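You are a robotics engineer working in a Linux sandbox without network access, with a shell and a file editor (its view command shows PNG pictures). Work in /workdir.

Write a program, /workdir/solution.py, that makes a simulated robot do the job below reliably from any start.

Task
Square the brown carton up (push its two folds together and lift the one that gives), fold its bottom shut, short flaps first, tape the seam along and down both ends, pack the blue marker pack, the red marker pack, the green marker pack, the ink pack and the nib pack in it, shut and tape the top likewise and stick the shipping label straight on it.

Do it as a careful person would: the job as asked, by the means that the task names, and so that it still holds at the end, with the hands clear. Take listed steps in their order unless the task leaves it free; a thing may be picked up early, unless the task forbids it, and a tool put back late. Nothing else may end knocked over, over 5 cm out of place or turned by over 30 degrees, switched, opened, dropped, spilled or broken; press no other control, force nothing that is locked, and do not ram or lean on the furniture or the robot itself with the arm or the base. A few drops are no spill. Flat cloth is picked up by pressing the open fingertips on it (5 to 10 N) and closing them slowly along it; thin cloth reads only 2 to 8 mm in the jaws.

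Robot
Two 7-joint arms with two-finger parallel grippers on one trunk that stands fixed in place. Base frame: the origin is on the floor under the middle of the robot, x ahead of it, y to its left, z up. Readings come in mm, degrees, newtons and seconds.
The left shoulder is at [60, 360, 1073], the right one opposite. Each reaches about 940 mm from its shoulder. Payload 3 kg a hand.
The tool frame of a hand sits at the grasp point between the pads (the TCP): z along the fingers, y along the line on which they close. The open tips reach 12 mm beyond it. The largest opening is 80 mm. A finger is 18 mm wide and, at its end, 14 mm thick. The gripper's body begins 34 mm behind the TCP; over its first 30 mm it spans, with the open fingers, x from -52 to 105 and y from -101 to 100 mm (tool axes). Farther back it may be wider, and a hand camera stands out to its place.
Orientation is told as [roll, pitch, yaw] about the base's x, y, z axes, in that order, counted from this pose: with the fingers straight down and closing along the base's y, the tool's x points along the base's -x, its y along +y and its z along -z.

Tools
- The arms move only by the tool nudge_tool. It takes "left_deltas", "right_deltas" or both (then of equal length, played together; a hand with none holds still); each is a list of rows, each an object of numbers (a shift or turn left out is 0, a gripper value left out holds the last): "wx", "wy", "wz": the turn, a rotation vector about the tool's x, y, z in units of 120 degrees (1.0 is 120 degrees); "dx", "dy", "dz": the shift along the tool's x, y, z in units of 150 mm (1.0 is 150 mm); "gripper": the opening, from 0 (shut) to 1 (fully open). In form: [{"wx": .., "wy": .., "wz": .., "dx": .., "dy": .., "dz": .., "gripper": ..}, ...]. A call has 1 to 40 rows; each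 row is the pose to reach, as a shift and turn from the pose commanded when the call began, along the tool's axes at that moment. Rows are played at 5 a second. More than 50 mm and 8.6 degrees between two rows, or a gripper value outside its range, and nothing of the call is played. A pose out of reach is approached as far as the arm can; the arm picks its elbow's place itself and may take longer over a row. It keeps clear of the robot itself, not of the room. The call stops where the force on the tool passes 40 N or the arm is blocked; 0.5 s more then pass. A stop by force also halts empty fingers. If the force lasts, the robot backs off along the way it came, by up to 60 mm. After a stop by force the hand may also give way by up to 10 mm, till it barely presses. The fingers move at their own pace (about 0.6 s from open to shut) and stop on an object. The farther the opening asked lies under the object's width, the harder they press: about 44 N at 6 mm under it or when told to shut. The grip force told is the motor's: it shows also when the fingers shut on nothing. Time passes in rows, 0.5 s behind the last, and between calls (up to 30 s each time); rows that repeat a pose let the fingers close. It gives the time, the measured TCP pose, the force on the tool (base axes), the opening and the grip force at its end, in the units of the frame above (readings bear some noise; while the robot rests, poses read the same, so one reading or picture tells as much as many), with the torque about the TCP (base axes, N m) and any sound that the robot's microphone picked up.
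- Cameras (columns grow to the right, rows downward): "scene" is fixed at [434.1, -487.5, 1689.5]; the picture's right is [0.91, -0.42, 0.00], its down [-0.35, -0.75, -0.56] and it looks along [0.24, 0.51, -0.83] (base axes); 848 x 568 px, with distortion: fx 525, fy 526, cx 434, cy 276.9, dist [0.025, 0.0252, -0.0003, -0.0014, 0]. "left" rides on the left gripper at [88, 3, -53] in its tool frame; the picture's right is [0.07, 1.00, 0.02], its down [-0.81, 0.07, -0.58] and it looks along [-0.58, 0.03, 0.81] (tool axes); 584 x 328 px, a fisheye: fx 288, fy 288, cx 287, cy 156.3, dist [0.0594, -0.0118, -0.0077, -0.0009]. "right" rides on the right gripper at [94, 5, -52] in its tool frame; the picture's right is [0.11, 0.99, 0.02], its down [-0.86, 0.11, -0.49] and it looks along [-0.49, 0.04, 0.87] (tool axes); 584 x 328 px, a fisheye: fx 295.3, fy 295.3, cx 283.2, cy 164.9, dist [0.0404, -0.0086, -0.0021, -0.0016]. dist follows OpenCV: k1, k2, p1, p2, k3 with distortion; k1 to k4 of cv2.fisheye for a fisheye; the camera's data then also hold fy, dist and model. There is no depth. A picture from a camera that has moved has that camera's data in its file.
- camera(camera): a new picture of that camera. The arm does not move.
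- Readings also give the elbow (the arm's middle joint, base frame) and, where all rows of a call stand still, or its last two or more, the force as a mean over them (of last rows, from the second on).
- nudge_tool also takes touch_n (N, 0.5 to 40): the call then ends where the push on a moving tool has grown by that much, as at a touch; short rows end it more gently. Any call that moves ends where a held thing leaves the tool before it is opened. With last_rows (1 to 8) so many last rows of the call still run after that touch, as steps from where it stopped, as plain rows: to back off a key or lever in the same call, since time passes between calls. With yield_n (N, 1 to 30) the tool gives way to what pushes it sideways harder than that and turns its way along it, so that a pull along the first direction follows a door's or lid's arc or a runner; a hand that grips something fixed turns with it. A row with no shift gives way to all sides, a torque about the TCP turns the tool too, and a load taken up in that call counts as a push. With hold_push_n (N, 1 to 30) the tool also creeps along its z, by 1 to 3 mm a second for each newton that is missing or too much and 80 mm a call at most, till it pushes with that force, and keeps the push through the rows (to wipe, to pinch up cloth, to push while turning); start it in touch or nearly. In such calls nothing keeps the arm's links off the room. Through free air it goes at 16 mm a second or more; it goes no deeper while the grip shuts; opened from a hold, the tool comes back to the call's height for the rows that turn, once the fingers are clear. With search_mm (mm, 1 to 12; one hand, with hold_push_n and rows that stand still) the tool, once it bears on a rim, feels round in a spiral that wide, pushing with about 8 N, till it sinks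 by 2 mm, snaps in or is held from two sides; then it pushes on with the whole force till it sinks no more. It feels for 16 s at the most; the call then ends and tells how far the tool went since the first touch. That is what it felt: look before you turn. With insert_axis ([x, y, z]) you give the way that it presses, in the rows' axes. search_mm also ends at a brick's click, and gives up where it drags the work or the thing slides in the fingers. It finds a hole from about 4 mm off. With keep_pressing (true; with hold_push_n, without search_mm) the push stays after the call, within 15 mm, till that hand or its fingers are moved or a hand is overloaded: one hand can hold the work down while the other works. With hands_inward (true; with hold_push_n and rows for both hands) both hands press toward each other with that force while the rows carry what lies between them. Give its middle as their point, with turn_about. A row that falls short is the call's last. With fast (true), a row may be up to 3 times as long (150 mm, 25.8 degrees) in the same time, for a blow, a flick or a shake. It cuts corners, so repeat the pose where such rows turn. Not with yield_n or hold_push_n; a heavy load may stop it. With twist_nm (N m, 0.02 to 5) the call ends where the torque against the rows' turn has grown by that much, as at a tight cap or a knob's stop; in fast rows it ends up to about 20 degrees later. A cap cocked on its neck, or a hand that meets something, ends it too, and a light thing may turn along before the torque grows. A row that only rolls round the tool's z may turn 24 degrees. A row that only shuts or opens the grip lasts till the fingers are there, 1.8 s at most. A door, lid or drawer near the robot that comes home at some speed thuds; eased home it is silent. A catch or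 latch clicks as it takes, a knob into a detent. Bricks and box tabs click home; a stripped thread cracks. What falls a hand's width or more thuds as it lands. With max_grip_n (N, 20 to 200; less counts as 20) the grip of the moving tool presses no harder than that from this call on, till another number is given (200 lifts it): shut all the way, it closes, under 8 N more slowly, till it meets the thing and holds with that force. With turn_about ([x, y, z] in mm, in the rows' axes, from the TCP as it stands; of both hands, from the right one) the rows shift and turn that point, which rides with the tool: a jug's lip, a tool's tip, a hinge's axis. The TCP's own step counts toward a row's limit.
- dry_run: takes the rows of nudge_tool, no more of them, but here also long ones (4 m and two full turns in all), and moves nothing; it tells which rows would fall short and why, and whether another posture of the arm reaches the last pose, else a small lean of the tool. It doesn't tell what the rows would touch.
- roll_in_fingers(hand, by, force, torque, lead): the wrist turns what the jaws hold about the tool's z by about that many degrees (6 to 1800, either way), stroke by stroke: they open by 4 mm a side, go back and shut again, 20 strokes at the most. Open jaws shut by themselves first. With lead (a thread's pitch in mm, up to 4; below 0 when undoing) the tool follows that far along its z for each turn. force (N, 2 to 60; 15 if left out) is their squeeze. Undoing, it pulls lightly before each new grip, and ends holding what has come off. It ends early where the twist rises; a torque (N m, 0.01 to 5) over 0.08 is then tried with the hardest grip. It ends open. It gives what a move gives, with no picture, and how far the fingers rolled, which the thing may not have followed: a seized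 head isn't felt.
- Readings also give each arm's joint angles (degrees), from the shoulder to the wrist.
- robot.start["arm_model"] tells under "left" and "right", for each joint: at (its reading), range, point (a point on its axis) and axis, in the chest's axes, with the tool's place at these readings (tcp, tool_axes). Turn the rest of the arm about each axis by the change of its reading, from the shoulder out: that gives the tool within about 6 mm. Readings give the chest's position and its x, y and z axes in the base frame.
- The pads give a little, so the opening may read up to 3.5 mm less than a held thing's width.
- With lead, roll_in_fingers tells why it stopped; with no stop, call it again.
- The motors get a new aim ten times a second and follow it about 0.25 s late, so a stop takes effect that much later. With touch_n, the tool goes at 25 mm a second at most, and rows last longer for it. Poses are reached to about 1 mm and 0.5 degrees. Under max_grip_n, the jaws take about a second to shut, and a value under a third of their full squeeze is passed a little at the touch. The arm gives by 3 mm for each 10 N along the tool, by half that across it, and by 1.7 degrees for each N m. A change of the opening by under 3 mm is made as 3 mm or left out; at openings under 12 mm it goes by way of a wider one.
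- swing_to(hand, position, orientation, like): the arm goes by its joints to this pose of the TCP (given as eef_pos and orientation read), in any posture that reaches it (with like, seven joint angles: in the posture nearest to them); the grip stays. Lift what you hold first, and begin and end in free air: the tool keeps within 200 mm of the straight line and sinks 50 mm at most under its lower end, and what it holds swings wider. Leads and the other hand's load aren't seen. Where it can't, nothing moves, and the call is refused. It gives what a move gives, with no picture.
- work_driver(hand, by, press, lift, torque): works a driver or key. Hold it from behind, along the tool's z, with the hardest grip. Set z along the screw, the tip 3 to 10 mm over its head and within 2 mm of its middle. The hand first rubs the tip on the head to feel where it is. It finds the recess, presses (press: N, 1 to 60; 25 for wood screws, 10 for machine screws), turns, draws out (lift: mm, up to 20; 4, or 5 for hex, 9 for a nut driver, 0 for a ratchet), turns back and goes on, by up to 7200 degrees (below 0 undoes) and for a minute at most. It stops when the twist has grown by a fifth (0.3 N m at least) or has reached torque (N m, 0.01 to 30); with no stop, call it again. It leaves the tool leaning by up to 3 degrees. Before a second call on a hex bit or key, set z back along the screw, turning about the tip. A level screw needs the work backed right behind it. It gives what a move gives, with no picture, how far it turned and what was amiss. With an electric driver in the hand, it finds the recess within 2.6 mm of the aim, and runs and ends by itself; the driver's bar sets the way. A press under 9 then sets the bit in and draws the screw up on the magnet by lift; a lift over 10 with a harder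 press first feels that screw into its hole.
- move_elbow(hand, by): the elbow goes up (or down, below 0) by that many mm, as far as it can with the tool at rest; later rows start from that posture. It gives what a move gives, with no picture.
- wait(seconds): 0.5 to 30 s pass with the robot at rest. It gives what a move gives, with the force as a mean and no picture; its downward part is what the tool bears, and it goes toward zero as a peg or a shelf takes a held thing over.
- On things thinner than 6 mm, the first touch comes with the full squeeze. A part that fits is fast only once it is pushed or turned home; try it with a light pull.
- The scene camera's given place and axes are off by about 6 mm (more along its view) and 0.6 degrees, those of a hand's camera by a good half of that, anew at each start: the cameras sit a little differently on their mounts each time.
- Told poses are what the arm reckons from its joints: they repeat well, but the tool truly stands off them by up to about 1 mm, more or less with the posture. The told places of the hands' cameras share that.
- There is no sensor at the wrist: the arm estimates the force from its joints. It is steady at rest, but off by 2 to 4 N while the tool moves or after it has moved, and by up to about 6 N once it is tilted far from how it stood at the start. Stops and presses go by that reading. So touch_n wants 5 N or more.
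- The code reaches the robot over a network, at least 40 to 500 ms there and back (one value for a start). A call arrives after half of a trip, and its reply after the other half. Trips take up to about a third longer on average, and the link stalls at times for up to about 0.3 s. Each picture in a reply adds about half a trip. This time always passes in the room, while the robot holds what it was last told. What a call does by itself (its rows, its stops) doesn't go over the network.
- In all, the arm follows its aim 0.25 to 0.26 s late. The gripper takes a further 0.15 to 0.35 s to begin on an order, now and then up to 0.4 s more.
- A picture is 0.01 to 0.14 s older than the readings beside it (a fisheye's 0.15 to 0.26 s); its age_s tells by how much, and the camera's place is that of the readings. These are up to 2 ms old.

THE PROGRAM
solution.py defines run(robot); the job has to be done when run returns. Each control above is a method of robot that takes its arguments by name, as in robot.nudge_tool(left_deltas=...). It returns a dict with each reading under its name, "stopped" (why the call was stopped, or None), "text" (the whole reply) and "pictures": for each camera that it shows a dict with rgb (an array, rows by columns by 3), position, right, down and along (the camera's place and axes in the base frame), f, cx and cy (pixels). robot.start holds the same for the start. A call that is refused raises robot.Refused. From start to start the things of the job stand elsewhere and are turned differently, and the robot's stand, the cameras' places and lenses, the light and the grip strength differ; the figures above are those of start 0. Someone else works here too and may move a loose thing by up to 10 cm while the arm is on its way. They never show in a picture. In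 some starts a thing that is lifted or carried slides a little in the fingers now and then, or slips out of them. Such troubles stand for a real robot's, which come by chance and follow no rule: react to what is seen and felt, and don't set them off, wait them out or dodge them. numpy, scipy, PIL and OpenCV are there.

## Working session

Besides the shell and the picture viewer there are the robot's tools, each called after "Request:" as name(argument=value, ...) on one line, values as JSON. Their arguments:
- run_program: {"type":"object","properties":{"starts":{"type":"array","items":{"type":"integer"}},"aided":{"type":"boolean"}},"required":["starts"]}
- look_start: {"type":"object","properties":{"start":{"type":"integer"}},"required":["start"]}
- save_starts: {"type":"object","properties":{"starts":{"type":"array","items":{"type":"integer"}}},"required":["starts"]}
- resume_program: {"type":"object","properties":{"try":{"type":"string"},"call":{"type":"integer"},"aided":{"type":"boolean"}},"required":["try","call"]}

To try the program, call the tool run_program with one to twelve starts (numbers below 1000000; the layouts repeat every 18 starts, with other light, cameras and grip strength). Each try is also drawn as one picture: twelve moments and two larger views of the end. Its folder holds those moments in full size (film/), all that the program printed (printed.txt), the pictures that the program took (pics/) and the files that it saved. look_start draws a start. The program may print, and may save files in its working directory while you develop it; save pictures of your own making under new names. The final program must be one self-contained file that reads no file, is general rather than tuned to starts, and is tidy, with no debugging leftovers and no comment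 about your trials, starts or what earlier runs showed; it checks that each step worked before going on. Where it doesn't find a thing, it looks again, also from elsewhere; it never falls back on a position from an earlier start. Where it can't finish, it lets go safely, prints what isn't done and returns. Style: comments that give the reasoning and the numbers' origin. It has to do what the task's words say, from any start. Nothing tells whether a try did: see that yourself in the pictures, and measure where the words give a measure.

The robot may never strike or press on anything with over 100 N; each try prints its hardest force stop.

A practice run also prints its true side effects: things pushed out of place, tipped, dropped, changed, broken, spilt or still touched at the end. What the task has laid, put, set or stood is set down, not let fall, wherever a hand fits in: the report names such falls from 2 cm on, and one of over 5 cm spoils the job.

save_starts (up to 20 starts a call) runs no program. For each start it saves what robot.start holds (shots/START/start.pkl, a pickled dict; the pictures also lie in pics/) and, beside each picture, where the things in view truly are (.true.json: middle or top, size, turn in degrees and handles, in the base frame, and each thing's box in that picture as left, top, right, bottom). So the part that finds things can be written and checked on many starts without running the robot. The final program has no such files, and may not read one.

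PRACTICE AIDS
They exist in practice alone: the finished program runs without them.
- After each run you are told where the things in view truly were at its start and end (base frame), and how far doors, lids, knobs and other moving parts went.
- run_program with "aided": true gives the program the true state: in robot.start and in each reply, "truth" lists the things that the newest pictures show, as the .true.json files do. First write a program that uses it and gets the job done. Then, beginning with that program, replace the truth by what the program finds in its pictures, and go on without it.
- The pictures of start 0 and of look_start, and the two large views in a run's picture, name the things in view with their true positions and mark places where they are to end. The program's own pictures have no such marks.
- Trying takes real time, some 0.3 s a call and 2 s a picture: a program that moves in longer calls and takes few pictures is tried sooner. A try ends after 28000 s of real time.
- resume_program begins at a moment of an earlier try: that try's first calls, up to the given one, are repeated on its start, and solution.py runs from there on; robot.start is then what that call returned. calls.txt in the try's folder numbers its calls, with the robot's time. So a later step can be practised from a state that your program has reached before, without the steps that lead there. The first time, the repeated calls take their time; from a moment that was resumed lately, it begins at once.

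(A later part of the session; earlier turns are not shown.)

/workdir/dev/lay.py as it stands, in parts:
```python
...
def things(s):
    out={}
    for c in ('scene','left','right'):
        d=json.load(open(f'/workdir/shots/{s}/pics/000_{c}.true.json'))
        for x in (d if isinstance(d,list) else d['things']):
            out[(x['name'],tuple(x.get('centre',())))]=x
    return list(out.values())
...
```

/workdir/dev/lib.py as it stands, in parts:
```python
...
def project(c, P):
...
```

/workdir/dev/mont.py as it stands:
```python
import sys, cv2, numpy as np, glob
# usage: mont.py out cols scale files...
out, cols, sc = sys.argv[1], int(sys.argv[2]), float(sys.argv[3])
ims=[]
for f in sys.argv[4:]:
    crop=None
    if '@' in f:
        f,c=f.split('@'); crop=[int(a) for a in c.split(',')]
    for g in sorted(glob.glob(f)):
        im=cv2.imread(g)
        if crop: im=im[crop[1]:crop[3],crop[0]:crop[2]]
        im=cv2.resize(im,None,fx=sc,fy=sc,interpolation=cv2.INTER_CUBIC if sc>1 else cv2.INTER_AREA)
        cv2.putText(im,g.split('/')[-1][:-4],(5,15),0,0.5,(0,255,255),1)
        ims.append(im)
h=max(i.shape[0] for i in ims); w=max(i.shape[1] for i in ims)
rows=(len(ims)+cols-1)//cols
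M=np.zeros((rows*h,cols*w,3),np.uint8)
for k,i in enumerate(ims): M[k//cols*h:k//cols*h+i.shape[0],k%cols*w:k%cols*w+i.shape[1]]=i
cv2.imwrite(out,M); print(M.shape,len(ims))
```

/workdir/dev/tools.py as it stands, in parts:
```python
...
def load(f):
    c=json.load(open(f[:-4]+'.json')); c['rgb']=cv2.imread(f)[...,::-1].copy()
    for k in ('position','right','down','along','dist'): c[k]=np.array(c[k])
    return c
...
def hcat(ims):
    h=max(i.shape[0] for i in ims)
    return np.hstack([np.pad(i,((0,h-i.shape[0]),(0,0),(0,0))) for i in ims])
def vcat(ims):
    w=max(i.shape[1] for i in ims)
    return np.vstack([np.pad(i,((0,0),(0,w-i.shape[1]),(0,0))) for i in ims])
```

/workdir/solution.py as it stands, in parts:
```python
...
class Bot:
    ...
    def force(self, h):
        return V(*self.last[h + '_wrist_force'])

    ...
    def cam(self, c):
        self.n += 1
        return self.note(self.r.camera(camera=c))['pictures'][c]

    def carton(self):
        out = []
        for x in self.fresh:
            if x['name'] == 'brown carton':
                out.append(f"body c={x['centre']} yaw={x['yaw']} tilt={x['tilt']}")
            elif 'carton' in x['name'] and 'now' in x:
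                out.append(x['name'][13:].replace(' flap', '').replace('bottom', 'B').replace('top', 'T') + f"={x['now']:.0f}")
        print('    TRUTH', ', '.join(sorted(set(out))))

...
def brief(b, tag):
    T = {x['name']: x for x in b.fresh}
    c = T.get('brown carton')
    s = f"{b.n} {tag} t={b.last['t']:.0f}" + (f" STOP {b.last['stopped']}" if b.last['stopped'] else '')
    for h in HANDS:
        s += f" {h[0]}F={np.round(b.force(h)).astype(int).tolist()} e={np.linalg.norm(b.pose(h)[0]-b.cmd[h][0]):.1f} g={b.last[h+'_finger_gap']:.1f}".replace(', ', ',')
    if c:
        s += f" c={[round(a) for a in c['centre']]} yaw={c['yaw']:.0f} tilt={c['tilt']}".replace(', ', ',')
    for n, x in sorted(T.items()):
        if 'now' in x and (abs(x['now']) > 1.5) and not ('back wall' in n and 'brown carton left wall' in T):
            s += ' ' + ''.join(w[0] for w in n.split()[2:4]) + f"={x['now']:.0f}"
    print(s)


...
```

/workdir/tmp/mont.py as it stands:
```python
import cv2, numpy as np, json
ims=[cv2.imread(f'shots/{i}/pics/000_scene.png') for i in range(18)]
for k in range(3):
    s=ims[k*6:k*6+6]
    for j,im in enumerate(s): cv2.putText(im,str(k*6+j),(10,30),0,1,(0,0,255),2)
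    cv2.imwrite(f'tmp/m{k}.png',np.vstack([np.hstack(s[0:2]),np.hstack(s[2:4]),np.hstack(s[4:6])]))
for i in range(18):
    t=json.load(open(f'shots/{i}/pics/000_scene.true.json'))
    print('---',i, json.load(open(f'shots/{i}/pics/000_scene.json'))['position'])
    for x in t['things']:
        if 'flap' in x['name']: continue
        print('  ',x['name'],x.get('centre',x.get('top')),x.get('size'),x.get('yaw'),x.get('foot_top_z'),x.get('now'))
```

View /workdir/tmp/m.png

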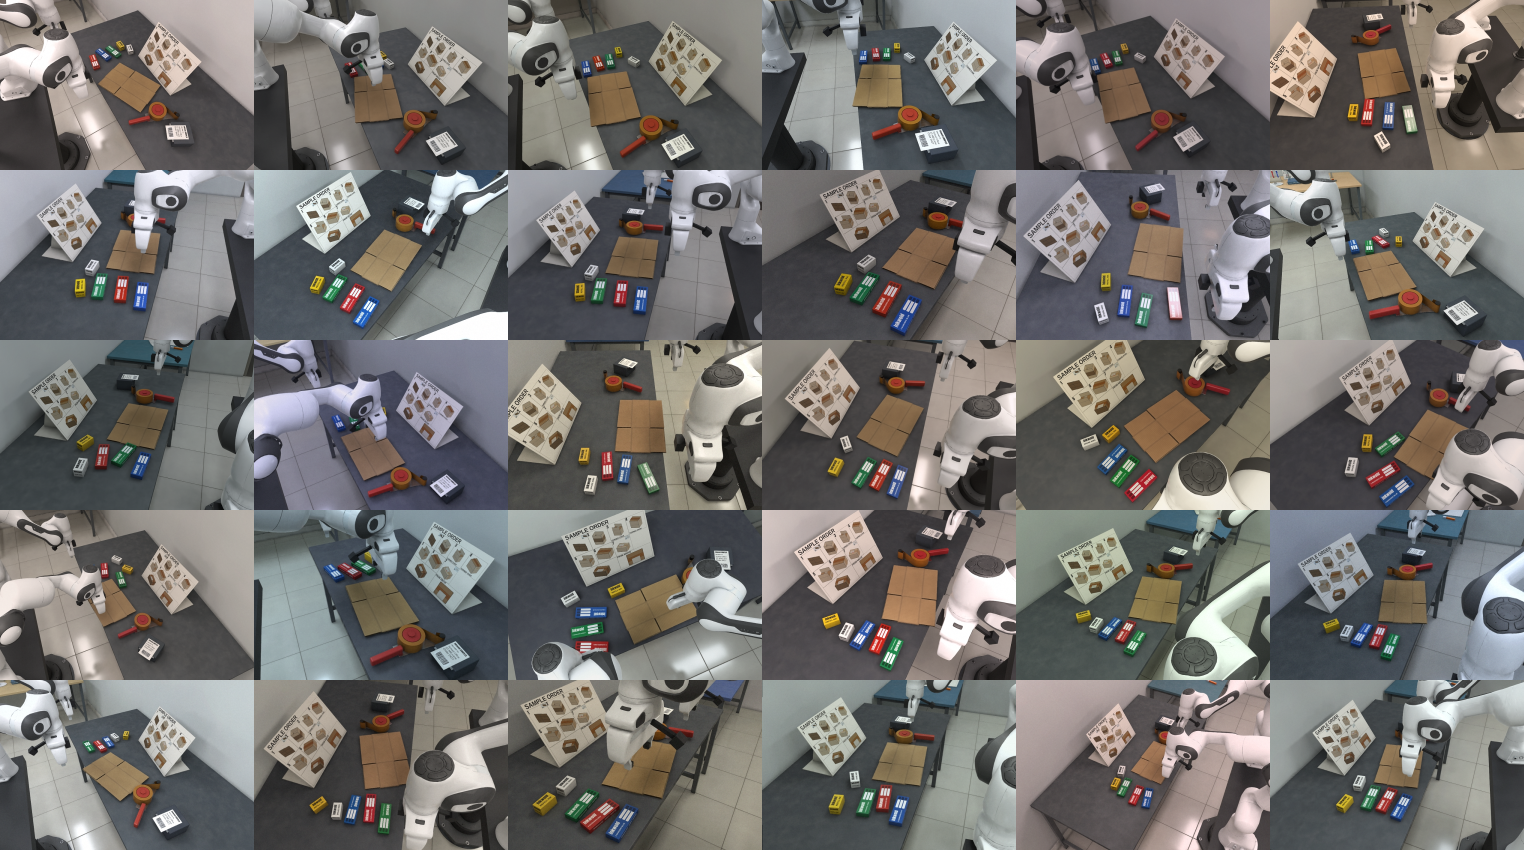

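```bash
cd /workdir
mkdir -p dev/src && cat > dev/src/10_geometry.py <<'E'
"""Squares a flat carton up, shuts and tapes its bottom, packs it, shuts, tapes and labels its top.

Lengths are in mm, angles in degrees, forces in N. A pose is a 4 x 4 matrix, so that
`box @ at(0, 0, 50) @ DOWN` reads: 50 mm over the box's foot, fingers straight down.
"""
import itertools

import cv2
import numpy as np
from scipy.optimize import least_squares
from scipy.spatial.transform import Rotation


# ------------------------------------------------------------------------------------ geometry

def at(x=0.0, y=0.0, z=0.0):
    pose = np.eye(4)
    pose[:3, 3] = x, y, z
    return pose


def turned(vector):
    pose = np.eye(4)
    pose[:3, :3] = cv2.Rodrigues(np.radians(np.array(vector, float)))[0]
    return pose


def rx(angle):
    return turned((angle, 0, 0))


def ry(angle):
    return turned((0, angle, 0))


def rz(angle):
    return turned((0, 0, angle))


def sin(angle):
    return np.sin(np.radians(angle))


def cos(angle):
    return np.cos(np.radians(angle))


def wrap(angle, period=360):
    return (angle + period / 2) % period - period / 2


def bearing(vector):
    return np.degrees(np.arctan2(vector[1], vector[0]))


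def place(pose):
    return pose[:3, 3]


def yaw(pose):
    return bearing(pose[:, 0])


def turn_of(pose):
    return Rotation.from_matrix(pose[:3, :3]).as_rotvec(degrees=True)


def apply(pose, points):
    return np.asarray(points, float) @ pose[:3, :3].T + pose[:3, 3]


def blend(a, b, share):
    """The pose that lies this share of the straight way, and of the shortest turn, from a to b."""
    return at(*(place(b) - place(a)) * share) @ a @ turned(turn_of(inv(a) @ b) * share)


def block(xs, ys, zs):
    """All combinations of the given coordinates: with two of each, the corners of a block."""
    return np.array(list(itertools.product(xs, ys, zs)), float)


inv, norm = np.linalg.inv, np.linalg.norm
DOWN = ry(180)  # fingers down, closing along y, the hand's camera toward -x
SIDE = {'left': 1, 'right': -1}


class Setback(Exception):
    """A step did not go as planned."""
E
cat > dev/src/20_arms.py <<'E'


# ---------------------------------------------------------------------------------------- arms

class Arms:
    """Turns poses in the base frame into the rows of nudge_tool, and keeps the latest readings."""

    def __init__(self, robot):
        self.robot = robot
        self.reply = robot.start
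        self.aim = {hand: self.pose(hand) for hand in SIDE}
        self.heard = ''

    def pose(self, hand):
        roll, pitch, heading = self.reply[hand + '_orientation']
        return at(*self.reply[hand + '_eef_pos']) @ rz(heading) @ ry(pitch) @ rx(roll) @ DOWN

    def gap(self, hand):
        return self.reply[hand + '_finger_gap']

    def force(self, hand):
        return np.array(self.reply[hand + '_wrist_force'], float)

    def lag(self, hand):
        """How far the hand is held off its aim. The arm is a spring, so this tells of contact
        without the drift of the force reading."""
        return place(self.pose(hand)) - place(self.aim[hand])

    def move(self, ways, step=40, turn=8, settle=0, **options):
        """ways: for each hand a stop or a list of stops; a stop is a pose, or (pose, opening).
        Both hands pass their n-th stops together. step and turn are the most a row may take."""
        ways = {hand: way if isinstance(way, list) else [way] for hand, way in ways.items()}
        rows, last = [], {hand: self.aim[hand] for hand in ways}
        for n in range(max(map(len, ways.values()))):
            stops = {hand: way[min(n, len(way) - 1)] for hand, way in ways.items()}
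            stops = {hand: s if isinstance(s, tuple) else (s, None) for hand, s in stops.items()}
            legs = [inv(last[hand]) @ pose for hand, (pose, _) in stops.items()]
            count = 1 + int(max(max(norm(place(leg)) / step, norm(turn_of(leg)) / turn) for leg in legs))
            rows += [{hand: (blend(last[hand], pose, (k + 1) / count), gap) for hand, (pose, gap) in stops.items()}
                     for k in range(count)]
            last = {hand: pose for hand, (pose, _) in stops.items()}
        rows += rows[-1:] * settle
        for first in range(0, len(rows), 40):
            if self._play(rows[first:first + 40], options):
                break

    def _play(self, rows, options):
        deltas = {hand + '_deltas': [self._delta(hand, *row[hand]) for row in rows] for hand in rows[0]}
        self.reply = self.robot.nudge_tool(**deltas, **options)
        text = self.reply['text']
        self.heard += ' '.join(line for line in text.splitlines() if line.startswith('heard'))
        why = self.reply['stopped'] or ('out of reach' if 'out of reach' in text else None)
        for hand, (pose, _) in rows[-1].items():
            self.aim[hand] = self.pose(hand) if why else pose
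        if why and not ('touch_n' in options and self.reply['stopped']):
            raise Setback(f'the arm stopped ({why})')
        return why

    def _delta(self, hand, pose, gap):
        leg = inv(self.aim[hand]) @ pose
        delta = dict(zip(('dx', 'dy', 'dz', 'wx', 'wy', 'wz'), np.r_[place(leg) / 150, turn_of(leg) / 120].tolist()))
        if gap is not None:
            delta['gripper'] = float(np.clip(gap / 80, 0, 1))
        return delta

    def grip(self, hand, gap, **options):
        self.move({hand: (self.aim[hand], gap)}, settle=3, **options)
        return self.gap(hand)
E
cat > dev/src/30_vision.py <<'E'


# -------------------------------------------------------------------------------------- vision

def camera_pose(picture):
    pose = at(*picture['position'])
    axes = np.column_stack([picture[key] for key in ('right', 'down', 'along')])
    pose[:3, :3] = Rotation.from_matrix(axes).as_matrix()
    return pose


class Eyes:
    def __init__(self, robot, arms):
        self.robot, self.arms = robot, arms
        self.mount = {hand: inv(arms.pose(hand)) @ camera_pose(robot.start['pictures'][hand]) for hand in SIDE}

    def viewpoint(self, hand, target, heading, slant, distance):
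        """The hand's pose from which its camera looks at target, toward heading, slant off the vertical."""
        camera = at(*target) @ rz(heading) @ ry(-slant) @ at(z=distance) @ rz(-90) @ rx(180)
        return camera @ inv(self.mount[hand])

    def shoot(self, hand):
        return self.robot.camera(camera=hand)['pictures'][hand]
E
cat > dev/src/50_job.py <<'E'


class Job:
    def __init__(self, robot):
        self.arms = Arms(robot)
        self.eyes = Eyes(robot, self.arms)

    def survey(self):
        outer, inner, front, above = (200, -90, 33, 450), (300, 65, 32, 450), (250, 0, 35, 430), (300, -90, 0, 350)
        for pair in ((front, front), (inner, outer), (outer, inner), (above, above)):
            self.arms.move({hand: self.eyes.viewpoint(hand, (720, SIDE[hand] * y, 740), SIDE[hand] * heading, slant, distance)
                            for hand, (y, heading, slant, distance) in zip(SIDE, pair)}, settle=3)
            for hand in SIDE:
                self.eyes.shoot(hand)

    def steps(self):
        return [('survey', self.survey)]


def run(robot):
    job = Job(robot)
    for name, step in job.steps():
        step()
E
cat > dev/debug.py <<'E'


# ======================= DEV HARNESS (not in the final program) =======================
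import builtins, pickle, base64, sys, time, traceback
np.set_printoptions(precision=1, suppress=True, linewidth=200)
_LOG = []
def print(*a):
    if not _LOG: _LOG.append(open('log.txt', 'w'))
    builtins.print(*a, file=_LOG[0], flush=True)
def _I(a): return str([int(round(float(v))) for v in a]).replace(' ', '')
def _F(a): return str([round(float(v), 1) for v in a]).replace(' ', '')
class Spy:
    def __init__(s, robot, n):
        s.r, s.n, s.start, s.Refused, s.truth, s.fresh = robot, n, robot.start, robot.Refused, {}, []
        s.trace = open('trace.txt', 'w'); s.shots = open('shots.pkl', 'wb'); s.job = None; s.step = ''
        s.note(robot.start)
    def note(s, rep):
        tr = rep.get('truth')
        if tr:
            if isinstance(tr, dict): tr = tr.get('things', tr)
            if isinstance(tr, dict): tr = [x for v in tr.values() for x in (v['things'] if isinstance(v, dict) else v)]
            s.fresh = tr
            for x in tr: s.truth[x['name']] = x
    def carton(s):
        T = {x['name']: x for x in s.fresh}; o = ''
        c = T.get('brown carton')
        if c: o += f" c={_I(c['centre'])},{c['yaw']:.0f},{c['tilt']}"
        for n, x in sorted(T.items()):
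            if 'now' in x and abs(x['now']) > 1.5 and not ('back wall' in n and 'brown carton left wall' in T):
                o += ' ' + ''.join(w[0] for w in n.split()[2:4]) + f"={x['now']:.0f}"
        return o
    def __getattr__(s, name):
        def call(**kw):
            f = sys._getframe(1); where = []
            while f:
                if isinstance(f.f_locals.get('self'), Job): where.append(f'{f.f_code.co_name}:{f.f_lineno}')
                f = f.f_back
            s.n += 1
            rep = getattr(s.r, name)(**kw); s.note(rep)
            line = f"{s.n} {'<'.join(where[:2])}"
            if name == 'camera':
                p = dict(rep['pictures'][kw['camera']]); p['png'] = cv2.imencode('.png', p.pop('rgb'))[1]
                pickle.dump(dict(n=s.n, step=s.step, where=where, hand=kw['camera'], pic=p, truth=s.fresh, gap=s.job.arms.gap(kw['camera']) if kw['camera'] in SIDE else 0), s.shots); s.shots.flush()
                line += ' cam ' + kw['camera']
            elif name == 'dry_run':
                line += ' dry ' + rep['text'][:200].replace('\n', '|')
            else:
                for h in SIDE:
                    F = rep[h + '_wrist_force']
                    if h + '_deltas' in kw:
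                        d = kw[h + '_deltas'][-1]
                        aim = apply(s.job.arms.aim[h], np.array([d['dx'], d['dy'], d['dz']]) * 150)
                        line += f" {h[0].upper()}{_I(aim - (0, 0, getattr(s.job, 'table', 0)))} e{_F(rep[h + '_eef_pos'] - aim)} F{_I(F)} g{rep[h + '_finger_gap']:.1f} T{_F(rep[h + '_torque'])} q{_I(rep[h + '_joint angles'])}"
                    elif norm(F) > 7: line += f" {h[0]}F{_I(F)}"
                line += s.carton()
                extra = [l for l in rep['text'].split('\n') if not l.startswith(('left_', 'right_', 'chest', 't:'))]
                if extra or rep['stopped']: line += f" !! {rep['stopped'] or ''} " + '|'.join(extra)[:260]
            builtins.print(line, file=s.trace, flush=True)
            return rep
        return call
def run(robot):
    global SPY
    n, first, state = RESUME if RESUME else (0, 0, None)
    SPY = Spy(robot, n)
    if state:
        job = Job.__new__(Job); d = pickle.loads(base64.b64decode(state))
        job.__dict__.update(d['job']); job.arms = Arms.__new__(Arms); job.eyes = Eyes.__new__(Eyes)
        job.arms.__dict__.update(d['arms'], robot=SPY); job.eyes.__dict__.update(d['eyes'], robot=SPY, arms=job.arms)
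    else:
        job = Job(SPY)
    SPY.job = job; t0 = time.time()
    strip = lambda o: {k: v for k, v in o.__dict__.items() if k not in ('robot', 'arms', 'eyes')}
    def save(i):
        a = strip(job.arms); a['reply'] = {k: v for k, v in a['reply'].items() if k not in ('pictures', 'truth')}
        pickle.dump((SPY.n, dict(job=strip(job), arms=a, eyes=strip(job.eyes))), open(f'state{i}.pkl', 'wb'))
    try:
        for i, (name, step) in list(enumerate(job.steps()))[first:LAST]:
            save(i); SPY.step = name
            print(f'== {i} {name} call={SPY.n} t={job.arms.reply["t"]:.0f} real={time.time() - t0:.0f}' + SPY.carton())
            step()
            save(i + 1)
        print(f'== end call={SPY.n} t={job.arms.reply["t"]:.0f} real={time.time() - t0:.0f}' + SPY.carton())
        if 'extra' in globals(): extra(job)
    except Exception as e:
        print('FAILED', SPY.n, repr(e), '' if isinstance(e, Setback) else traceback.format_exc()[-900:])
E
cat > dev/build.py <<'E'
#!/usr/bin/env python3
"""build.py final | build.py [last=N] [from=RUN:STEP] [x=extra.py]"""
import sys, glob, pickle, base64, py_compile
o = dict(a.split('=') for a in sys.argv[1:] if '=' in a)
src = ''.join(open(f).read() for f in sorted(glob.glob('/workdir/dev/src/*.py')))
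open('/workdir/dev/sol.py', 'w').write(src)
if 'final' not in sys.argv:
    res = None
    if 'from' in o:
        r, i = o['from'].split(':'); d = glob.glob(f'/workdir/runs/{int(r):03d}_*')[0]
        n, st = pickle.load(open(f'{d}/state{i}.pkl', 'rb'))
        res = (n, int(i), base64.b64encode(pickle.dumps(st)).decode())
        print('resume', d.split('/')[-1], 'call', n)
    src += open('/workdir/dev/debug.py').read() + f"\nRESUME = {res!r}\nLAST = {o.get('last', 99)}\n"
    if 'x' in o: src += open('/workdir/dev/' + o['x']).read()
open('/workdir/solution.py', 'w').write(src)
py_compile.compile('/workdir/solution.py', doraise=True)
E
chmod +x dev/build.py
cat > dev/x.py <<'E'
def extra(job):
    A=job.arms
    A.move({'left':at(600,330,1050)@rz(-70)@DOWN})
    for lean,z in ((0,25),(5,25),(10,30),(15,35),(20,35),(25,35)):
        rows=[A._delta('left',at(60+d,360,740+z)@ry(-lean)@rz(-90)@DOWN,None) for d in range(770,900,5)]
        print(lean,SPY.dry_run(left_deltas=rows)['text'][:330])
E
dev/build.py x=x.py
```

```text
(no output)
```

Request:
run_program(starts=[42], aided=true)

```text
start 42: the program ran to its end; ended at 12 s after 4 calls; force stops 0; side effects: none; picture: runs/048_start42/film.png
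truly, at the start (base frame, mm): brown carton middle [697.0, 68.0, 746.0], turned -93.0 degrees; marker pack middle [612.0, 304.0, 755.0], turned -94.0 degrees; brown carton inside top [652.0, 70.0, 822.0], turned -93.0 degrees; marker pack middle [799.0, 295.0, 755.0], turned -76.0 degrees; marker pack middle [705.0, 258.0, 755.0], turned -105.0 degrees; ink pack middle [911.0, 237.0, 764.0], turned -113.0 degrees; nib pack middle [862.0, 393.0, 764.0], turned -84.0 degrees; shipping label middle [869.0, -442.0, 819.0], turned -85.0 degrees; brown carton right bottom flap middle [603.0, -113.0, 748.0], turned to -0.0 degrees (shut 90.0, open 0.0); brown carton back bottom flap middle [601.0, -78.0, 755.0], turned to 0.0 degrees (shut 90.0, open 0.0); brown carton right wall middle [688.0, -117.0, 748.0], turned to 2.0 degrees (shut 90.0, open 0.0); brown carton back wall middle [690.0, -82.0, 755.0], turned to 178.0 degrees (shut 90.0, open 0.0); red tape gun middle [691.0, -283.0, 773.0], turned -8.0 degrees; brown carton right top flap middle [773.0, -121.0, 748.0], turned to -0.0 degrees (shut 90.0, open 0.0); brown carton back top flap middle [779.0, -86.0, 755.0], turned to 0.0 degrees (shut 90.0, open 0.0); brown carton front bottom flap middle [608.0, 72.0, 746.0], turned to 0.0 degrees (shut 90.0, open 0.0)
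truly, at the end (base frame, mm): brown carton middle [697.0, 68.0, 746.0], turned -93.0 degrees; marker pack middle [612.0, 304.0, 755.0], turned -94.0 degrees; brown carton inside top [652.0, 70.0, 822.0], turned -93.0 degrees; marker pack middle [799.0, 295.0, 755.0], turned -76.0 degrees; marker pack middle [705.0, 258.0, 755.0], turned -105.0 degrees; ink pack middle [911.0, 237.0, 764.0], turned -113.0 degrees; nib pack middle [862.0, 393.0, 764.0], turned -84.0 degrees; shipping label middle [869.0, -442.0, 819.0], turned -85.0 degrees; red tape gun middle [691.0, -283.0, 773.0], turned -8.0 degrees; brown carton left bottom flap middle [613.0, 107.0, 752.0], turned to 0.0 degrees (shut 90.0, open 0.0); brown carton front bottom flap middle [608.0, 72.0, 746.0], turned to 0.0 degrees (shut 90.0, open 0.0); brown carton left wall middle [698.0, 103.0, 752.0], turned to 2.0 degrees (shut 90.0, open 0.0); brown carton left top flap middle [783.0, 99.0, 752.0], turned to 0.0 degrees (shut 90.0, open 0.0); brown carton back bottom flap middle [601.0, -78.0, 755.0], turned to 0.0 degrees (shut 90.0, open 0.0); brown carton right bottom flap middle [603.0, -113.0, 748.0], turned to -0.0 degrees (shut 90.0, open 0.0); brown carton front top flap middle [785.0, 64.0, 746.0], turned to 0.0 degrees (shut 90.0, open 0.0)
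truly, parts that move: brown carton right bottom flap turns from 90 (shut) to 0 (open) degrees: -0 at the start, -0 to -0 on the way, -0 at the end; brown carton back bottom flap turns from 90 (shut) to 0 (open) degrees: 0 at the start, 0 to 0 on the way, 0 at the end; brown carton right wall turns from 90 (shut) to 0 (open) degrees: 2 at the start, 2 to 2 on the way, 2 at the end; brown carton back wall turns from 90 (shut) to 0 (open) degrees: 178 at the start, 178 to 178 on the way, 178 at the end; brown carton right top flap turns from 90 (shut) to 0 (open) degrees: -0 at the start, -0 to -0 on the way, -0 at the end; brown carton back top flap turns from 90 (shut) to 0 (open) degrees: 0 at the start, 0 to 0 on the way, 0 at the end; brown carton front bottom flap turns from 90 (shut) to 0 (open) degrees: 0 at the start, 0 to 0 on the way, 0 at the end; brown carton left bottom flap turns from 90 (shut) to 0 (open) degrees: 0 at the start, 0 to 0 on the way, 0 at the end
```

```bash
cd /workdir; d=$(ls -d runs/* | tail -1); cat $d/log.txt; grep -v cam $d/trace.txt | head -8| cut -c1-250; python3 dev/mont.py tmp/m.png 2 1 "$d/pics/*t.png"; ls $d/pics
```

```text
== 0 survey call=0 t=0 real=0 c=[697,68,746],-93,0 bw=178 rw=2
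FAILED 4 Setback('the arm stopped (out of reach)') 
1 survey:190 L[487,256,989] e[-0.0,0.2,-0.3] F[-1,1,0] g80.1 T[0.0,-0.3,0.3] q[-50,-70,92,157,164,23,88] R[486,-252,994] e[0.0,0.1,-0.3] F[1,2,5] g80.1 T[-0.0,0.8,-0.1] q[15,-19,2,161,-140,32,-27] c=[697,68,746],-93,0 lw=2 rw=2 !!  left joints allow 
4 survey:190 L[617,94,1017] e[-60.9,74.6,-13.3] F[-1,0,2] g80.1 T[-0.1,-0.2,0.3] q[-80,-62,107,110,164,-33,96] R[722,-436,1019] e[-99.2,75.8,-10.2] F[0,2,0] g80.1 T[0.0,0.2,0.0] q[102,-54,-114,114,-140,-25,-116] c=[697,68,746],-93,0 lw=2 !!  left han
(656, 1168, 3) 4
000_left.json
000_left.png
000_right.json
000_right.png
000_scene.json
000_scene.png
003_left.json
003_left.png
004_right.json
004_right.png
```

View /workdir/tmp/m.png

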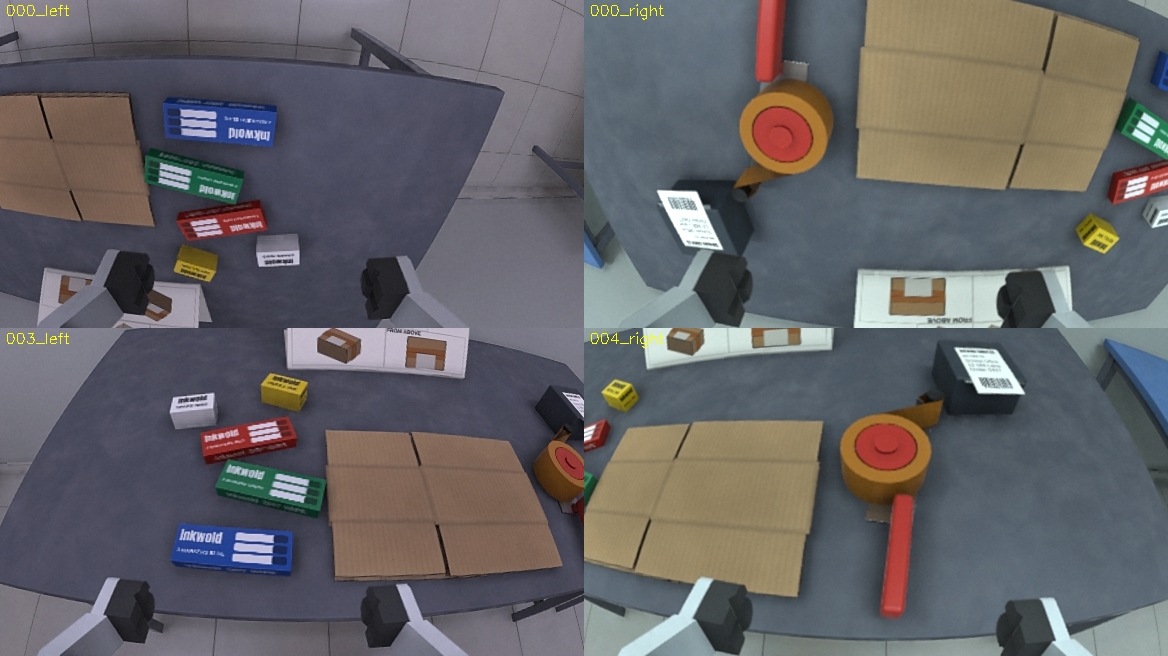

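```bash
cd /workdir; python3 - <<'E'
import cv2,glob,numpy as np
a=cv2.imread('runs/048_start42/pics/000_right.png')[265:328,270:400]
b=cv2.imread('runs/048_start42/pics/003_left.png')[0:63,300:470]
c=cv2.imread('shots/5/pics/000_scene.png')[90:400,0:300]
r=lambda i,s:cv2.resize(i,None,fx=s,fy=s,interpolation=cv2.INTER_CUBIC)
import sys; sys.path.insert(0,'dev')
from tools import hcat,vcat
cv2.imwrite('tmp/m.png',hcat([vcat([r(a,4),r(b,3)]),r(c,2)]))
E
```

```text
(no output)
```

View /workdir/tmp/m.png

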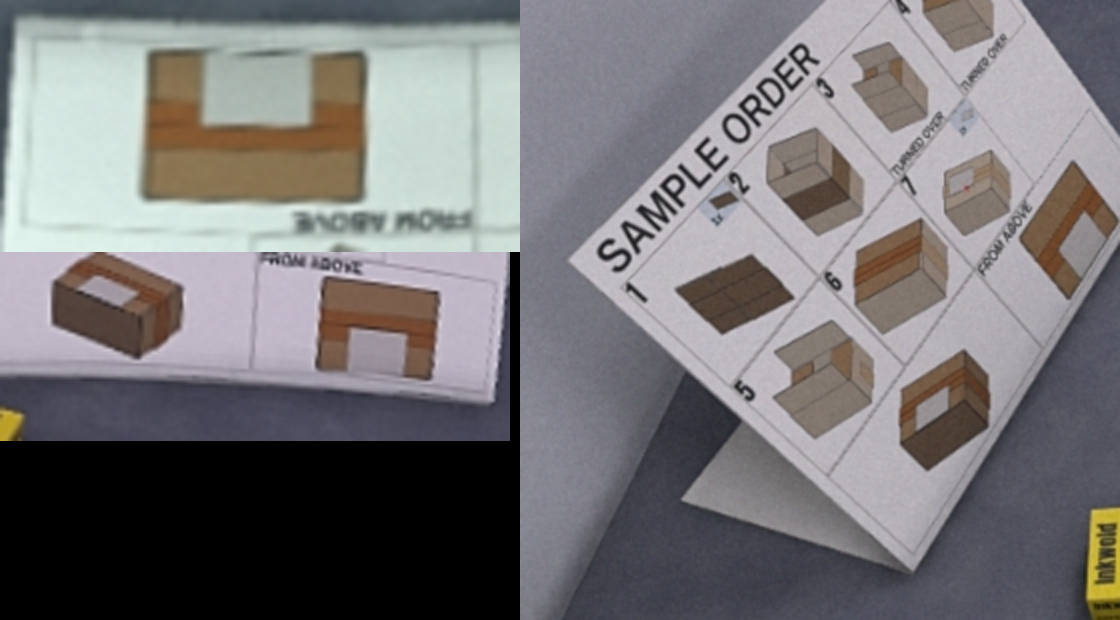

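```bash
cd /workdir && python3 - <<'E'
import re
f='dev/src/30_vision.py'; s=open(f).read()
a=s.index('    def viewpoint'); b=s.index('    def shoot')
s=s[:a]+'''    def viewpoint(self, hand, attitude, target, distance):
        """The hand's pose, turned as given, from which its camera looks at target."""
        return at(*target - apply(attitude @ self.mount[hand], (0, 0, distance))) @ attitude

'''+s[b:]
open(f,'w').write(s)
f='dev/src/50_job.py'; s=open(f).read()
a=s.index('        outer, inner'); b=s.index('    def steps')
s=s[:a]+'''        front, inner, outer, above = (250, 0, 0, 430), (300, 45, 0, 450), (180, -90, 0, 450), (300, -90, 35, 350)
        for pair in ((front, front), (inner, outer), (outer, inner), (above, above)):
            self.arms.move({hand: self.eyes.viewpoint(hand, rz(SIDE[hand] * heading) @ ry(pitch) @ DOWN, (740, SIDE[hand] * y, 740), distance)
                            for hand, (y, heading, pitch, distance) in zip(SIDE, pair)}, settle=3)
            for hand in SIDE:
                self.eyes.shoot(hand)

'''+s[b:]
open(f,'w').write(s)
f='dev/debug.py'; s=open(f).read()
s=s.replace("('left_', 'right_', 'chest', 't:')","('left_', 'right_', 'chest', 't:', 'left joints allow', 'right joints allow')")
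open(f,'w').write(s)
E
cat > dev/l.sh <<'E'
#!/bin/bash
# l.sh [n runs] [trace tail lines] [width]: logs of the last n runs
for d in $(ls -d /workdir/runs/* | sort -V | tail -${1:-1}); do echo "#### $(basename $d)"; cat $d/log.txt | cut -c1-${3:-260}
[ -n "$2" ] && grep -v ' cam ' $d/trace.txt | tail -$2 | sed -E "s/ (bb|fb|lb|rb|lw|rw|bw)=90//g; ${4:-s/ T\[[^]]*\]//g; s/ q\[[^]]*\]//g}" | cut -c1-${3:-260}; done; true
E
chmod +x dev/l.sh; dev/build.py x=x.py
```

```text
(no output)
```

Request:
run_program(starts=[42], aided=true)

```text
start 42: the program ran to its end; ended at 23 s after 19 calls; force stops 0; side effects: none; picture: runs/049_start42/film.png
truly, at the start (base frame, mm): brown carton middle [697.0, 68.0, 746.0], turned -93.0 degrees; marker pack middle [612.0, 304.0, 755.0], turned -94.0 degrees; brown carton inside top [652.0, 70.0, 822.0], turned -93.0 degrees; marker pack middle [799.0, 295.0, 755.0], turned -76.0 degrees; marker pack middle [705.0, 258.0, 755.0], turned -105.0 degrees; ink pack middle [911.0, 237.0, 764.0], turned -113.0 degrees; nib pack middle [862.0, 393.0, 764.0], turned -84.0 degrees; shipping label middle [869.0, -442.0, 819.0], turned -85.0 degrees; brown carton right bottom flap middle [603.0, -113.0, 748.0], turned to -0.0 degrees (shut 90.0, open 0.0); brown carton back bottom flap middle [601.0, -78.0, 755.0], turned to 0.0 degrees (shut 90.0, open 0.0); brown carton right wall middle [688.0, -117.0, 748.0], turned to 2.0 degrees (shut 90.0, open 0.0); brown carton back wall middle [690.0, -82.0, 755.0], turned to 178.0 degrees (shut 90.0, open 0.0); red tape gun middle [691.0, -283.0, 773.0], turned -8.0 degrees; brown carton right top flap middle [773.0, -121.0, 748.0], turned to -0.0 degrees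 (shut 90.0, open 0.0); brown carton back top flap middle [779.0, -86.0, 755.0], turned to 0.0 degrees (shut 90.0, open 0.0); brown carton front bottom flap middle [608.0, 72.0, 746.0], turned to 0.0 degrees (shut 90.0, open 0.0)
truly, at the end (base frame, mm): brown carton middle [697.0, 68.0, 746.0], turned -93.0 degrees; marker pack middle [612.0, 304.0, 755.0], turned -94.0 degrees; brown carton inside top [652.0, 70.0, 822.0], turned -93.0 degrees; marker pack middle [799.0, 295.0, 755.0], turned -76.0 degrees; marker pack middle [705.0, 258.0, 755.0], turned -105.0 degrees; ink pack middle [911.0, 237.0, 764.0], turned -113.0 degrees; nib pack middle [862.0, 393.0, 764.0], turned -84.0 degrees; shipping label middle [869.0, -442.0, 819.0], turned -85.0 degrees; red tape gun middle [691.0, -283.0, 773.0], turned -8.0 degrees; brown carton right wall middle [688.0, -117.0, 748.0], turned to 2.0 degrees (shut 90.0, open 0.0); brown carton right top flap middle [773.0, -121.0, 748.0], turned to -0.0 degrees (shut 90.0, open 0.0); brown carton back wall middle [690.0, -82.0, 755.0], turned to 178.0 degrees (shut 90.0, open 0.0); brown carton back top flap middle [779.0, -86.0, 755.0], turned to 0.0 degrees (shut 90.0, open 0.0); brown carton right bottom flap middle [603.0, -113.0, 748.0], turned to -0.0 degrees (shut 90.0, open 0.0); brown carton back bottom flap middle [601.0, -78.0, 755.0], turned to 0.0 degrees (shut 90.0, open 0.0); label feeder middle [895.0, -440.0, 781.0], turned -85.0 degrees
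truly, parts that move: brown carton right bottom flap turns from 90 (shut) to 0 (open) degrees: -0 at the start, -0 to -0 on the way, -0 at the end; brown carton back bottom flap turns from 90 (shut) to 0 (open) degrees: 0 at the start, 0 to 0 on the way, 0 at the end; brown carton right wall turns from 90 (shut) to 0 (open) degrees: 2 at the start, 2 to 2 on the way, 2 at the end; brown carton back wall turns from 90 (shut) to 0 (open) degrees: 178 at the start, 178 to 178 on the way, 178 at the end; brown carton right top flap turns from 90 (shut) to 0 (open) degrees: -0 at the start, -0 to -0 on the way, -0 at the end; brown carton back top flap turns from 90 (shut) to 0 (open) degrees: 0 at the start, 0 to 0 on the way, 0 at the end; brown carton front bottom flap turns from 90 (shut) to 0 (open) degrees: 0 at the start, 0 to 0 on the way, 0 at the end; brown carton left bottom flap turns from 90 (shut) to 0 (open) degrees: 0 at the start, 0 to 0 on the way, 0 at the end
```

```bash
cd /workdir; d=$(ls -d runs/* | tail -1); cat $d/log.txt; grep -v cam $d/trace.txt | head -4| cut -c1-250; python3 dev/mont.py tmp/m.png 3 0.7 "$d/pics/*t.png"
```

```text
== 0 survey call=0 t=0 real=0 c=[697,68,746],-93,0 bw=178 rw=2
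== end call=12 t=18 real=14 c=[697,68,746],-93,0 lw=2 rw=2
0 left hand would fall short: row 8, 9, 10, 11, 12, 13, 14, 15, 16, 17, 18, 19, 20, 21, 22, 23, 24, 25, 26 (row 8: the arm is stretched; short by 5.0 mm and 0.0 degrees; no clear posture reaches the last pose from here)
5 left hand would fall short: row 11, 12, 13, 14, 15, 16, 17, 18, 19, 20, 21, 22, 23, 24, 25, 26 (row 11: the arm is stretched; short by 3.0 mm and 0.0 degrees; no clear posture reaches the last pose from here)
10 left hand would fall short: row 15, 16, 17, 18, 19, 20, 21, 22, 23, 24, 25, 26 (row 15: the arm is stretched; short by 7.0 mm and 0.0 degrees; no clear posture reaches the last pose from here)
15 left hand would fall short: row 18, 19, 20, 21, 22, 23, 24, 25, 26 (row 18: the arm is stretched; short by 7.0 mm and 0.0 degrees; no clear posture reaches the last pose from here)
20 left hand would fall short: row 20, 21, 22, 23, 24, 25, 26 (row 20: the arm is stretched; short by 4.0 mm and 0.0 degrees; no clear posture reaches the last pose from here)
25 left hand would fall short: row 22, 23, 24, 25, 26 (row 22: the arm is stretched; short by 4.0 mm and 0.0 degrees; no clear posture reaches the last pose from here)
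1 survey:189 L[594,231,1047] e[-0.7,-0.2,-0.2] F[1,0,0] g80.1 T[-0.1,0.2,0.1] q[5,2,9,120,0,58,14] R[601,-223,1055] e[-0.3,-0.3,0.2] F[1,1,1] g80.1 T[-0.1,0.1,0.1] q[12,2,2,118,0,60,14] c=[697,68,746],-93,0 lw=2 rw=2
4 survey:189 L[643,175,1064] e[-0.7,-0.3,-0.0] F[-1,1,1] g80.1 T[-0.0,-0.1,0.1] q[10,11,8,105,-2,64,64] R[712,-330,1072] e[0.0,-0.2,-0.3] F[1,0,1] g80.1 T[-0.1,0.1,0.0] q[0,18,4,93,-1,68,-86] lw=2 rw=2
7 survey:189 L[720,337,1064] e[-0.1,-0.3,-0.2] F[0,-1,2] g80.1 T[0.1,-0.2,0.1] q[-11,21,15,92,-6,68,-84] R[654,-174,1072] e[0.0,-0.1,-0.2] F[0,0,0] g80.1 T[-0.0,0.1,-0.0] q[20,13,-3,102,1,66,62] lw=2 rw=2
10 survey:189 L[725,245,995] e[-0.3,-0.2,0.3] F[0,-1,1] g80.1 T[-0.1,-0.1,0.2] q[12,33,9,84,-38,80,-57] R[718,-238,998] e[0.3,-0.1,0.1] F[0,1,2] g80.1 T[-0.1,0.1,0.0] q[15,32,6,85,-37,79,-58] c=[697,68,746],-93,0 lw=2 rw=2
(920, 1227, 3) 10
```

View /workdir/tmp/m.png

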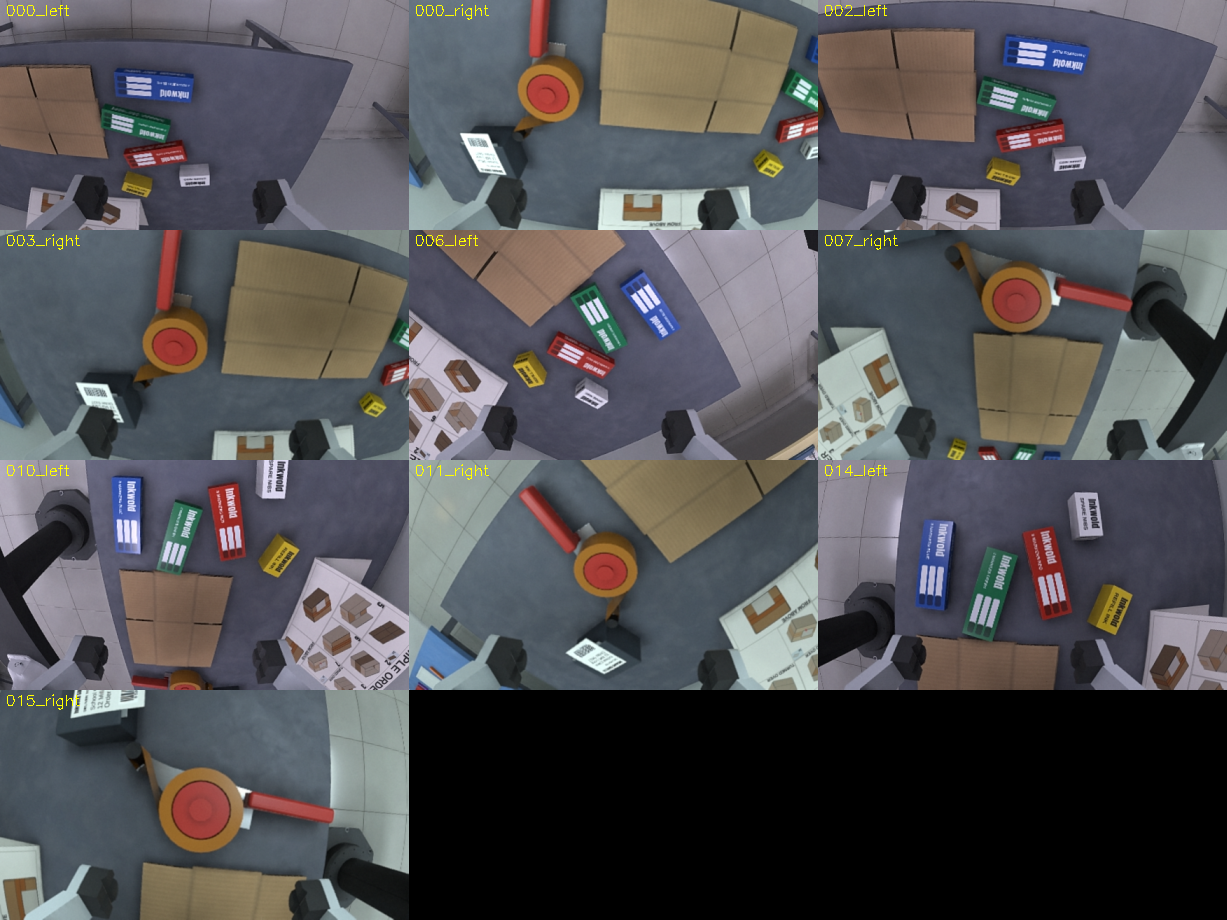

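```bash
cd /workdir && cat > dev/t1.py <<'E'
import sys; sys.path.insert(0,'/workdir/dev')
from tools import *
from lay import things
import os
# colour statistics after white balance on the table
S=sorted(int(s) for s in os.listdir('/workdir/shots'))
ims=[]
for s in S[::2]:
  T=things(s)
  for h in ('left','right'):
    c=load(f'/workdir/shots/{s}/pics/000_{h}.png')
    P=np.array([(x,y,740) for x in range(540,950,10) for y in range(-550,550,10)],float)
    uv=project(c,P); ok=(uv>0).all(1)&(uv<(583,327)).all(1)&((P-c['position'])@c['along']>0)
    px=c['rgb'][uv[ok,1].astype(int),uv[ok,0].astype(int)].astype(float)
    sat=px.ptp(1)/px.max(1) if hasattr(px,'ptp') and False else np.ptp(px,axis=1)/(px.max(1)+1)
    g=np.median(px[(px[:,0]<1.2*px[:,2])],0)
    im=np.clip(c['rgb']/g*70,0,255).astype(np.uint8)
    print(s,h,g,ok.sum(),(px[:,0]<1.2*px[:,2]).mean().round(2),end=' | ')
    ims.append(cv2.resize(im[...,::-1],None,fx=.45,fy=.45,interpolation=cv2.INTER_AREA))
  print()
cv2.imwrite('/workdir/tmp/m.png',vcat([hcat(ims[i:i+6]) for i in range(0,30,6)]))
E
python3 dev/t1.py
```

```text
Traceback (most recent call last):
  File "/workdir/dev/t1.py", line 18, in <module>
    print(s,h,g,ok.sum(),(px[:,0]<1.2*px[:,2]).mean().round(2),end=' | ')
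    ~~~~~^^^^^^^^^^^^^^^^^^^^^^^^^^^^^^^^^^^^^^^^^^^^^^^^^^^^^^^^^^^^^^^^
TypeError: print() got an unexpected keyword argument 'end'
```

View /workdir/tmp/m.png

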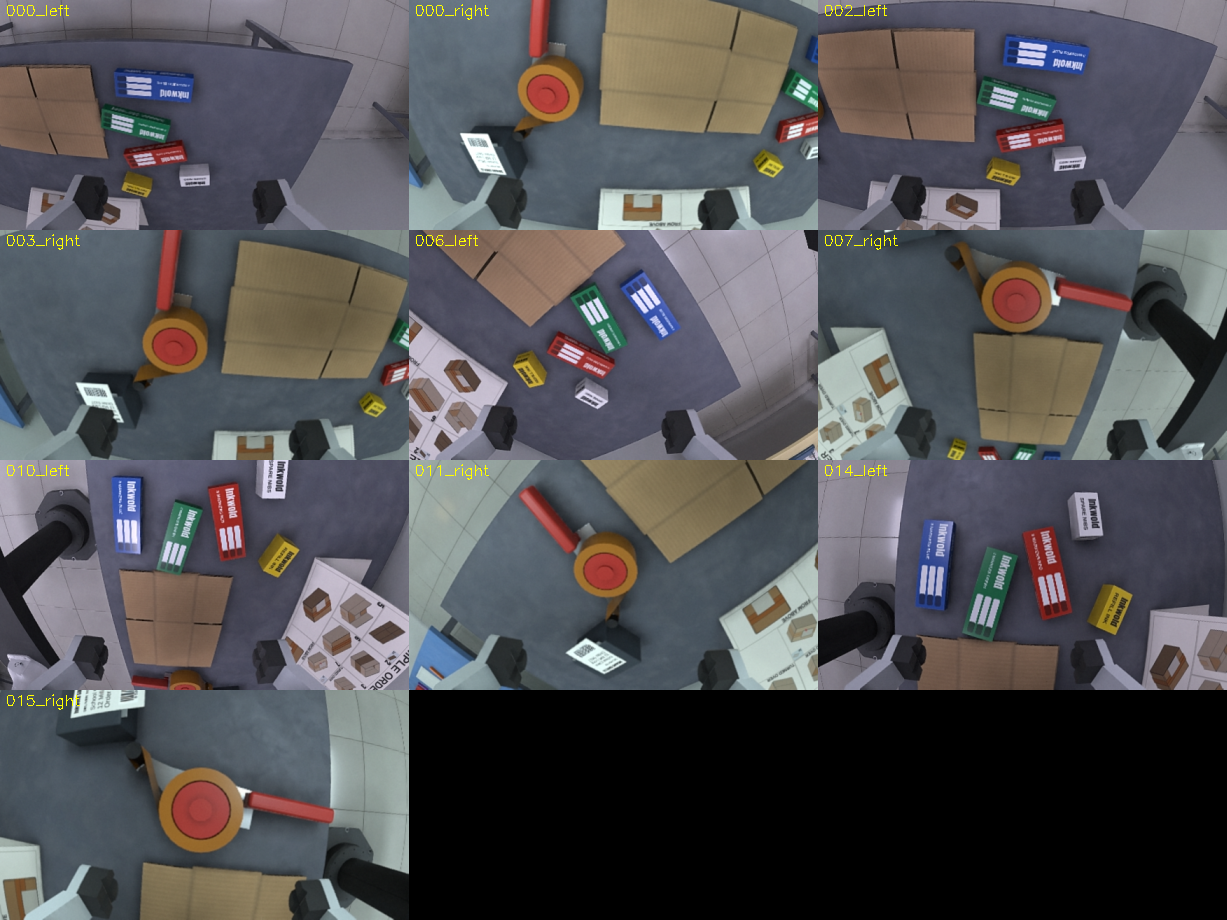

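```bash
cd /workdir && sed -i 's/^import os/import os\nfrom builtins import print/' dev/t1.py && rm tmp/m.png && python3 dev/t1.py
```

```text
0 left [64. 63. 63.] 3947 0.61 | 0 right [79. 82. 81.] 4510 0.66 | 
2 left [85. 79. 76.] 3706 0.48 | 2 right [78. 77. 73.] 4455 0.63 | 
4 left [74. 88. 94.] 3029 0.67 | 4 right [74. 76. 80.] 3885 0.62 | 
6 left [75. 87. 90.] 2991 0.66 | 6 right [73.  87.5 92. ] 4272 0.67 | 
8 left [65. 71. 65.] 3341 0.52 | 8 right [68. 67. 68.] 4501 0.65 | 
10 left [66. 76. 84.] 3126 0.56 | 10 right [76. 82. 95.] 4011 0.68 | 
12 left [73. 79. 91.] 3362 0.57 | 12 right [77. 82. 92.] 3876 0.63 | 
14 left [67. 65. 65.] 3590 0.59 | 14 right [66. 69. 64.] 4146 0.61 | 
16 left [89. 98. 95.] 4182 0.62 | 16 right [86. 98. 99.] 4131 0.64 | 
20 left [66. 77. 79.] 3341 0.59 | 20 right [74. 82. 83.] 4435 0.68 | 
24 left [62. 71. 70.] 2806 0.66 | 24 right [90. 95. 98.] 3344 0.58 | 
31 left [74. 77. 79.] 2228 0.72 | 31 right [71. 74. 73.] 4419 0.68 | 
40 left [58. 64. 70.] 3776 0.63 | 40 right [55. 61. 65.] 3655 0.61 | 
49 left [79. 81. 86.] 2848 0.61 | 49 right [57. 66. 66.] 3382 0.69 | 
67 left [79. 79. 91.] 3710 0.61 | 67 right [69. 82. 94.] 4510 0.71 | 
```

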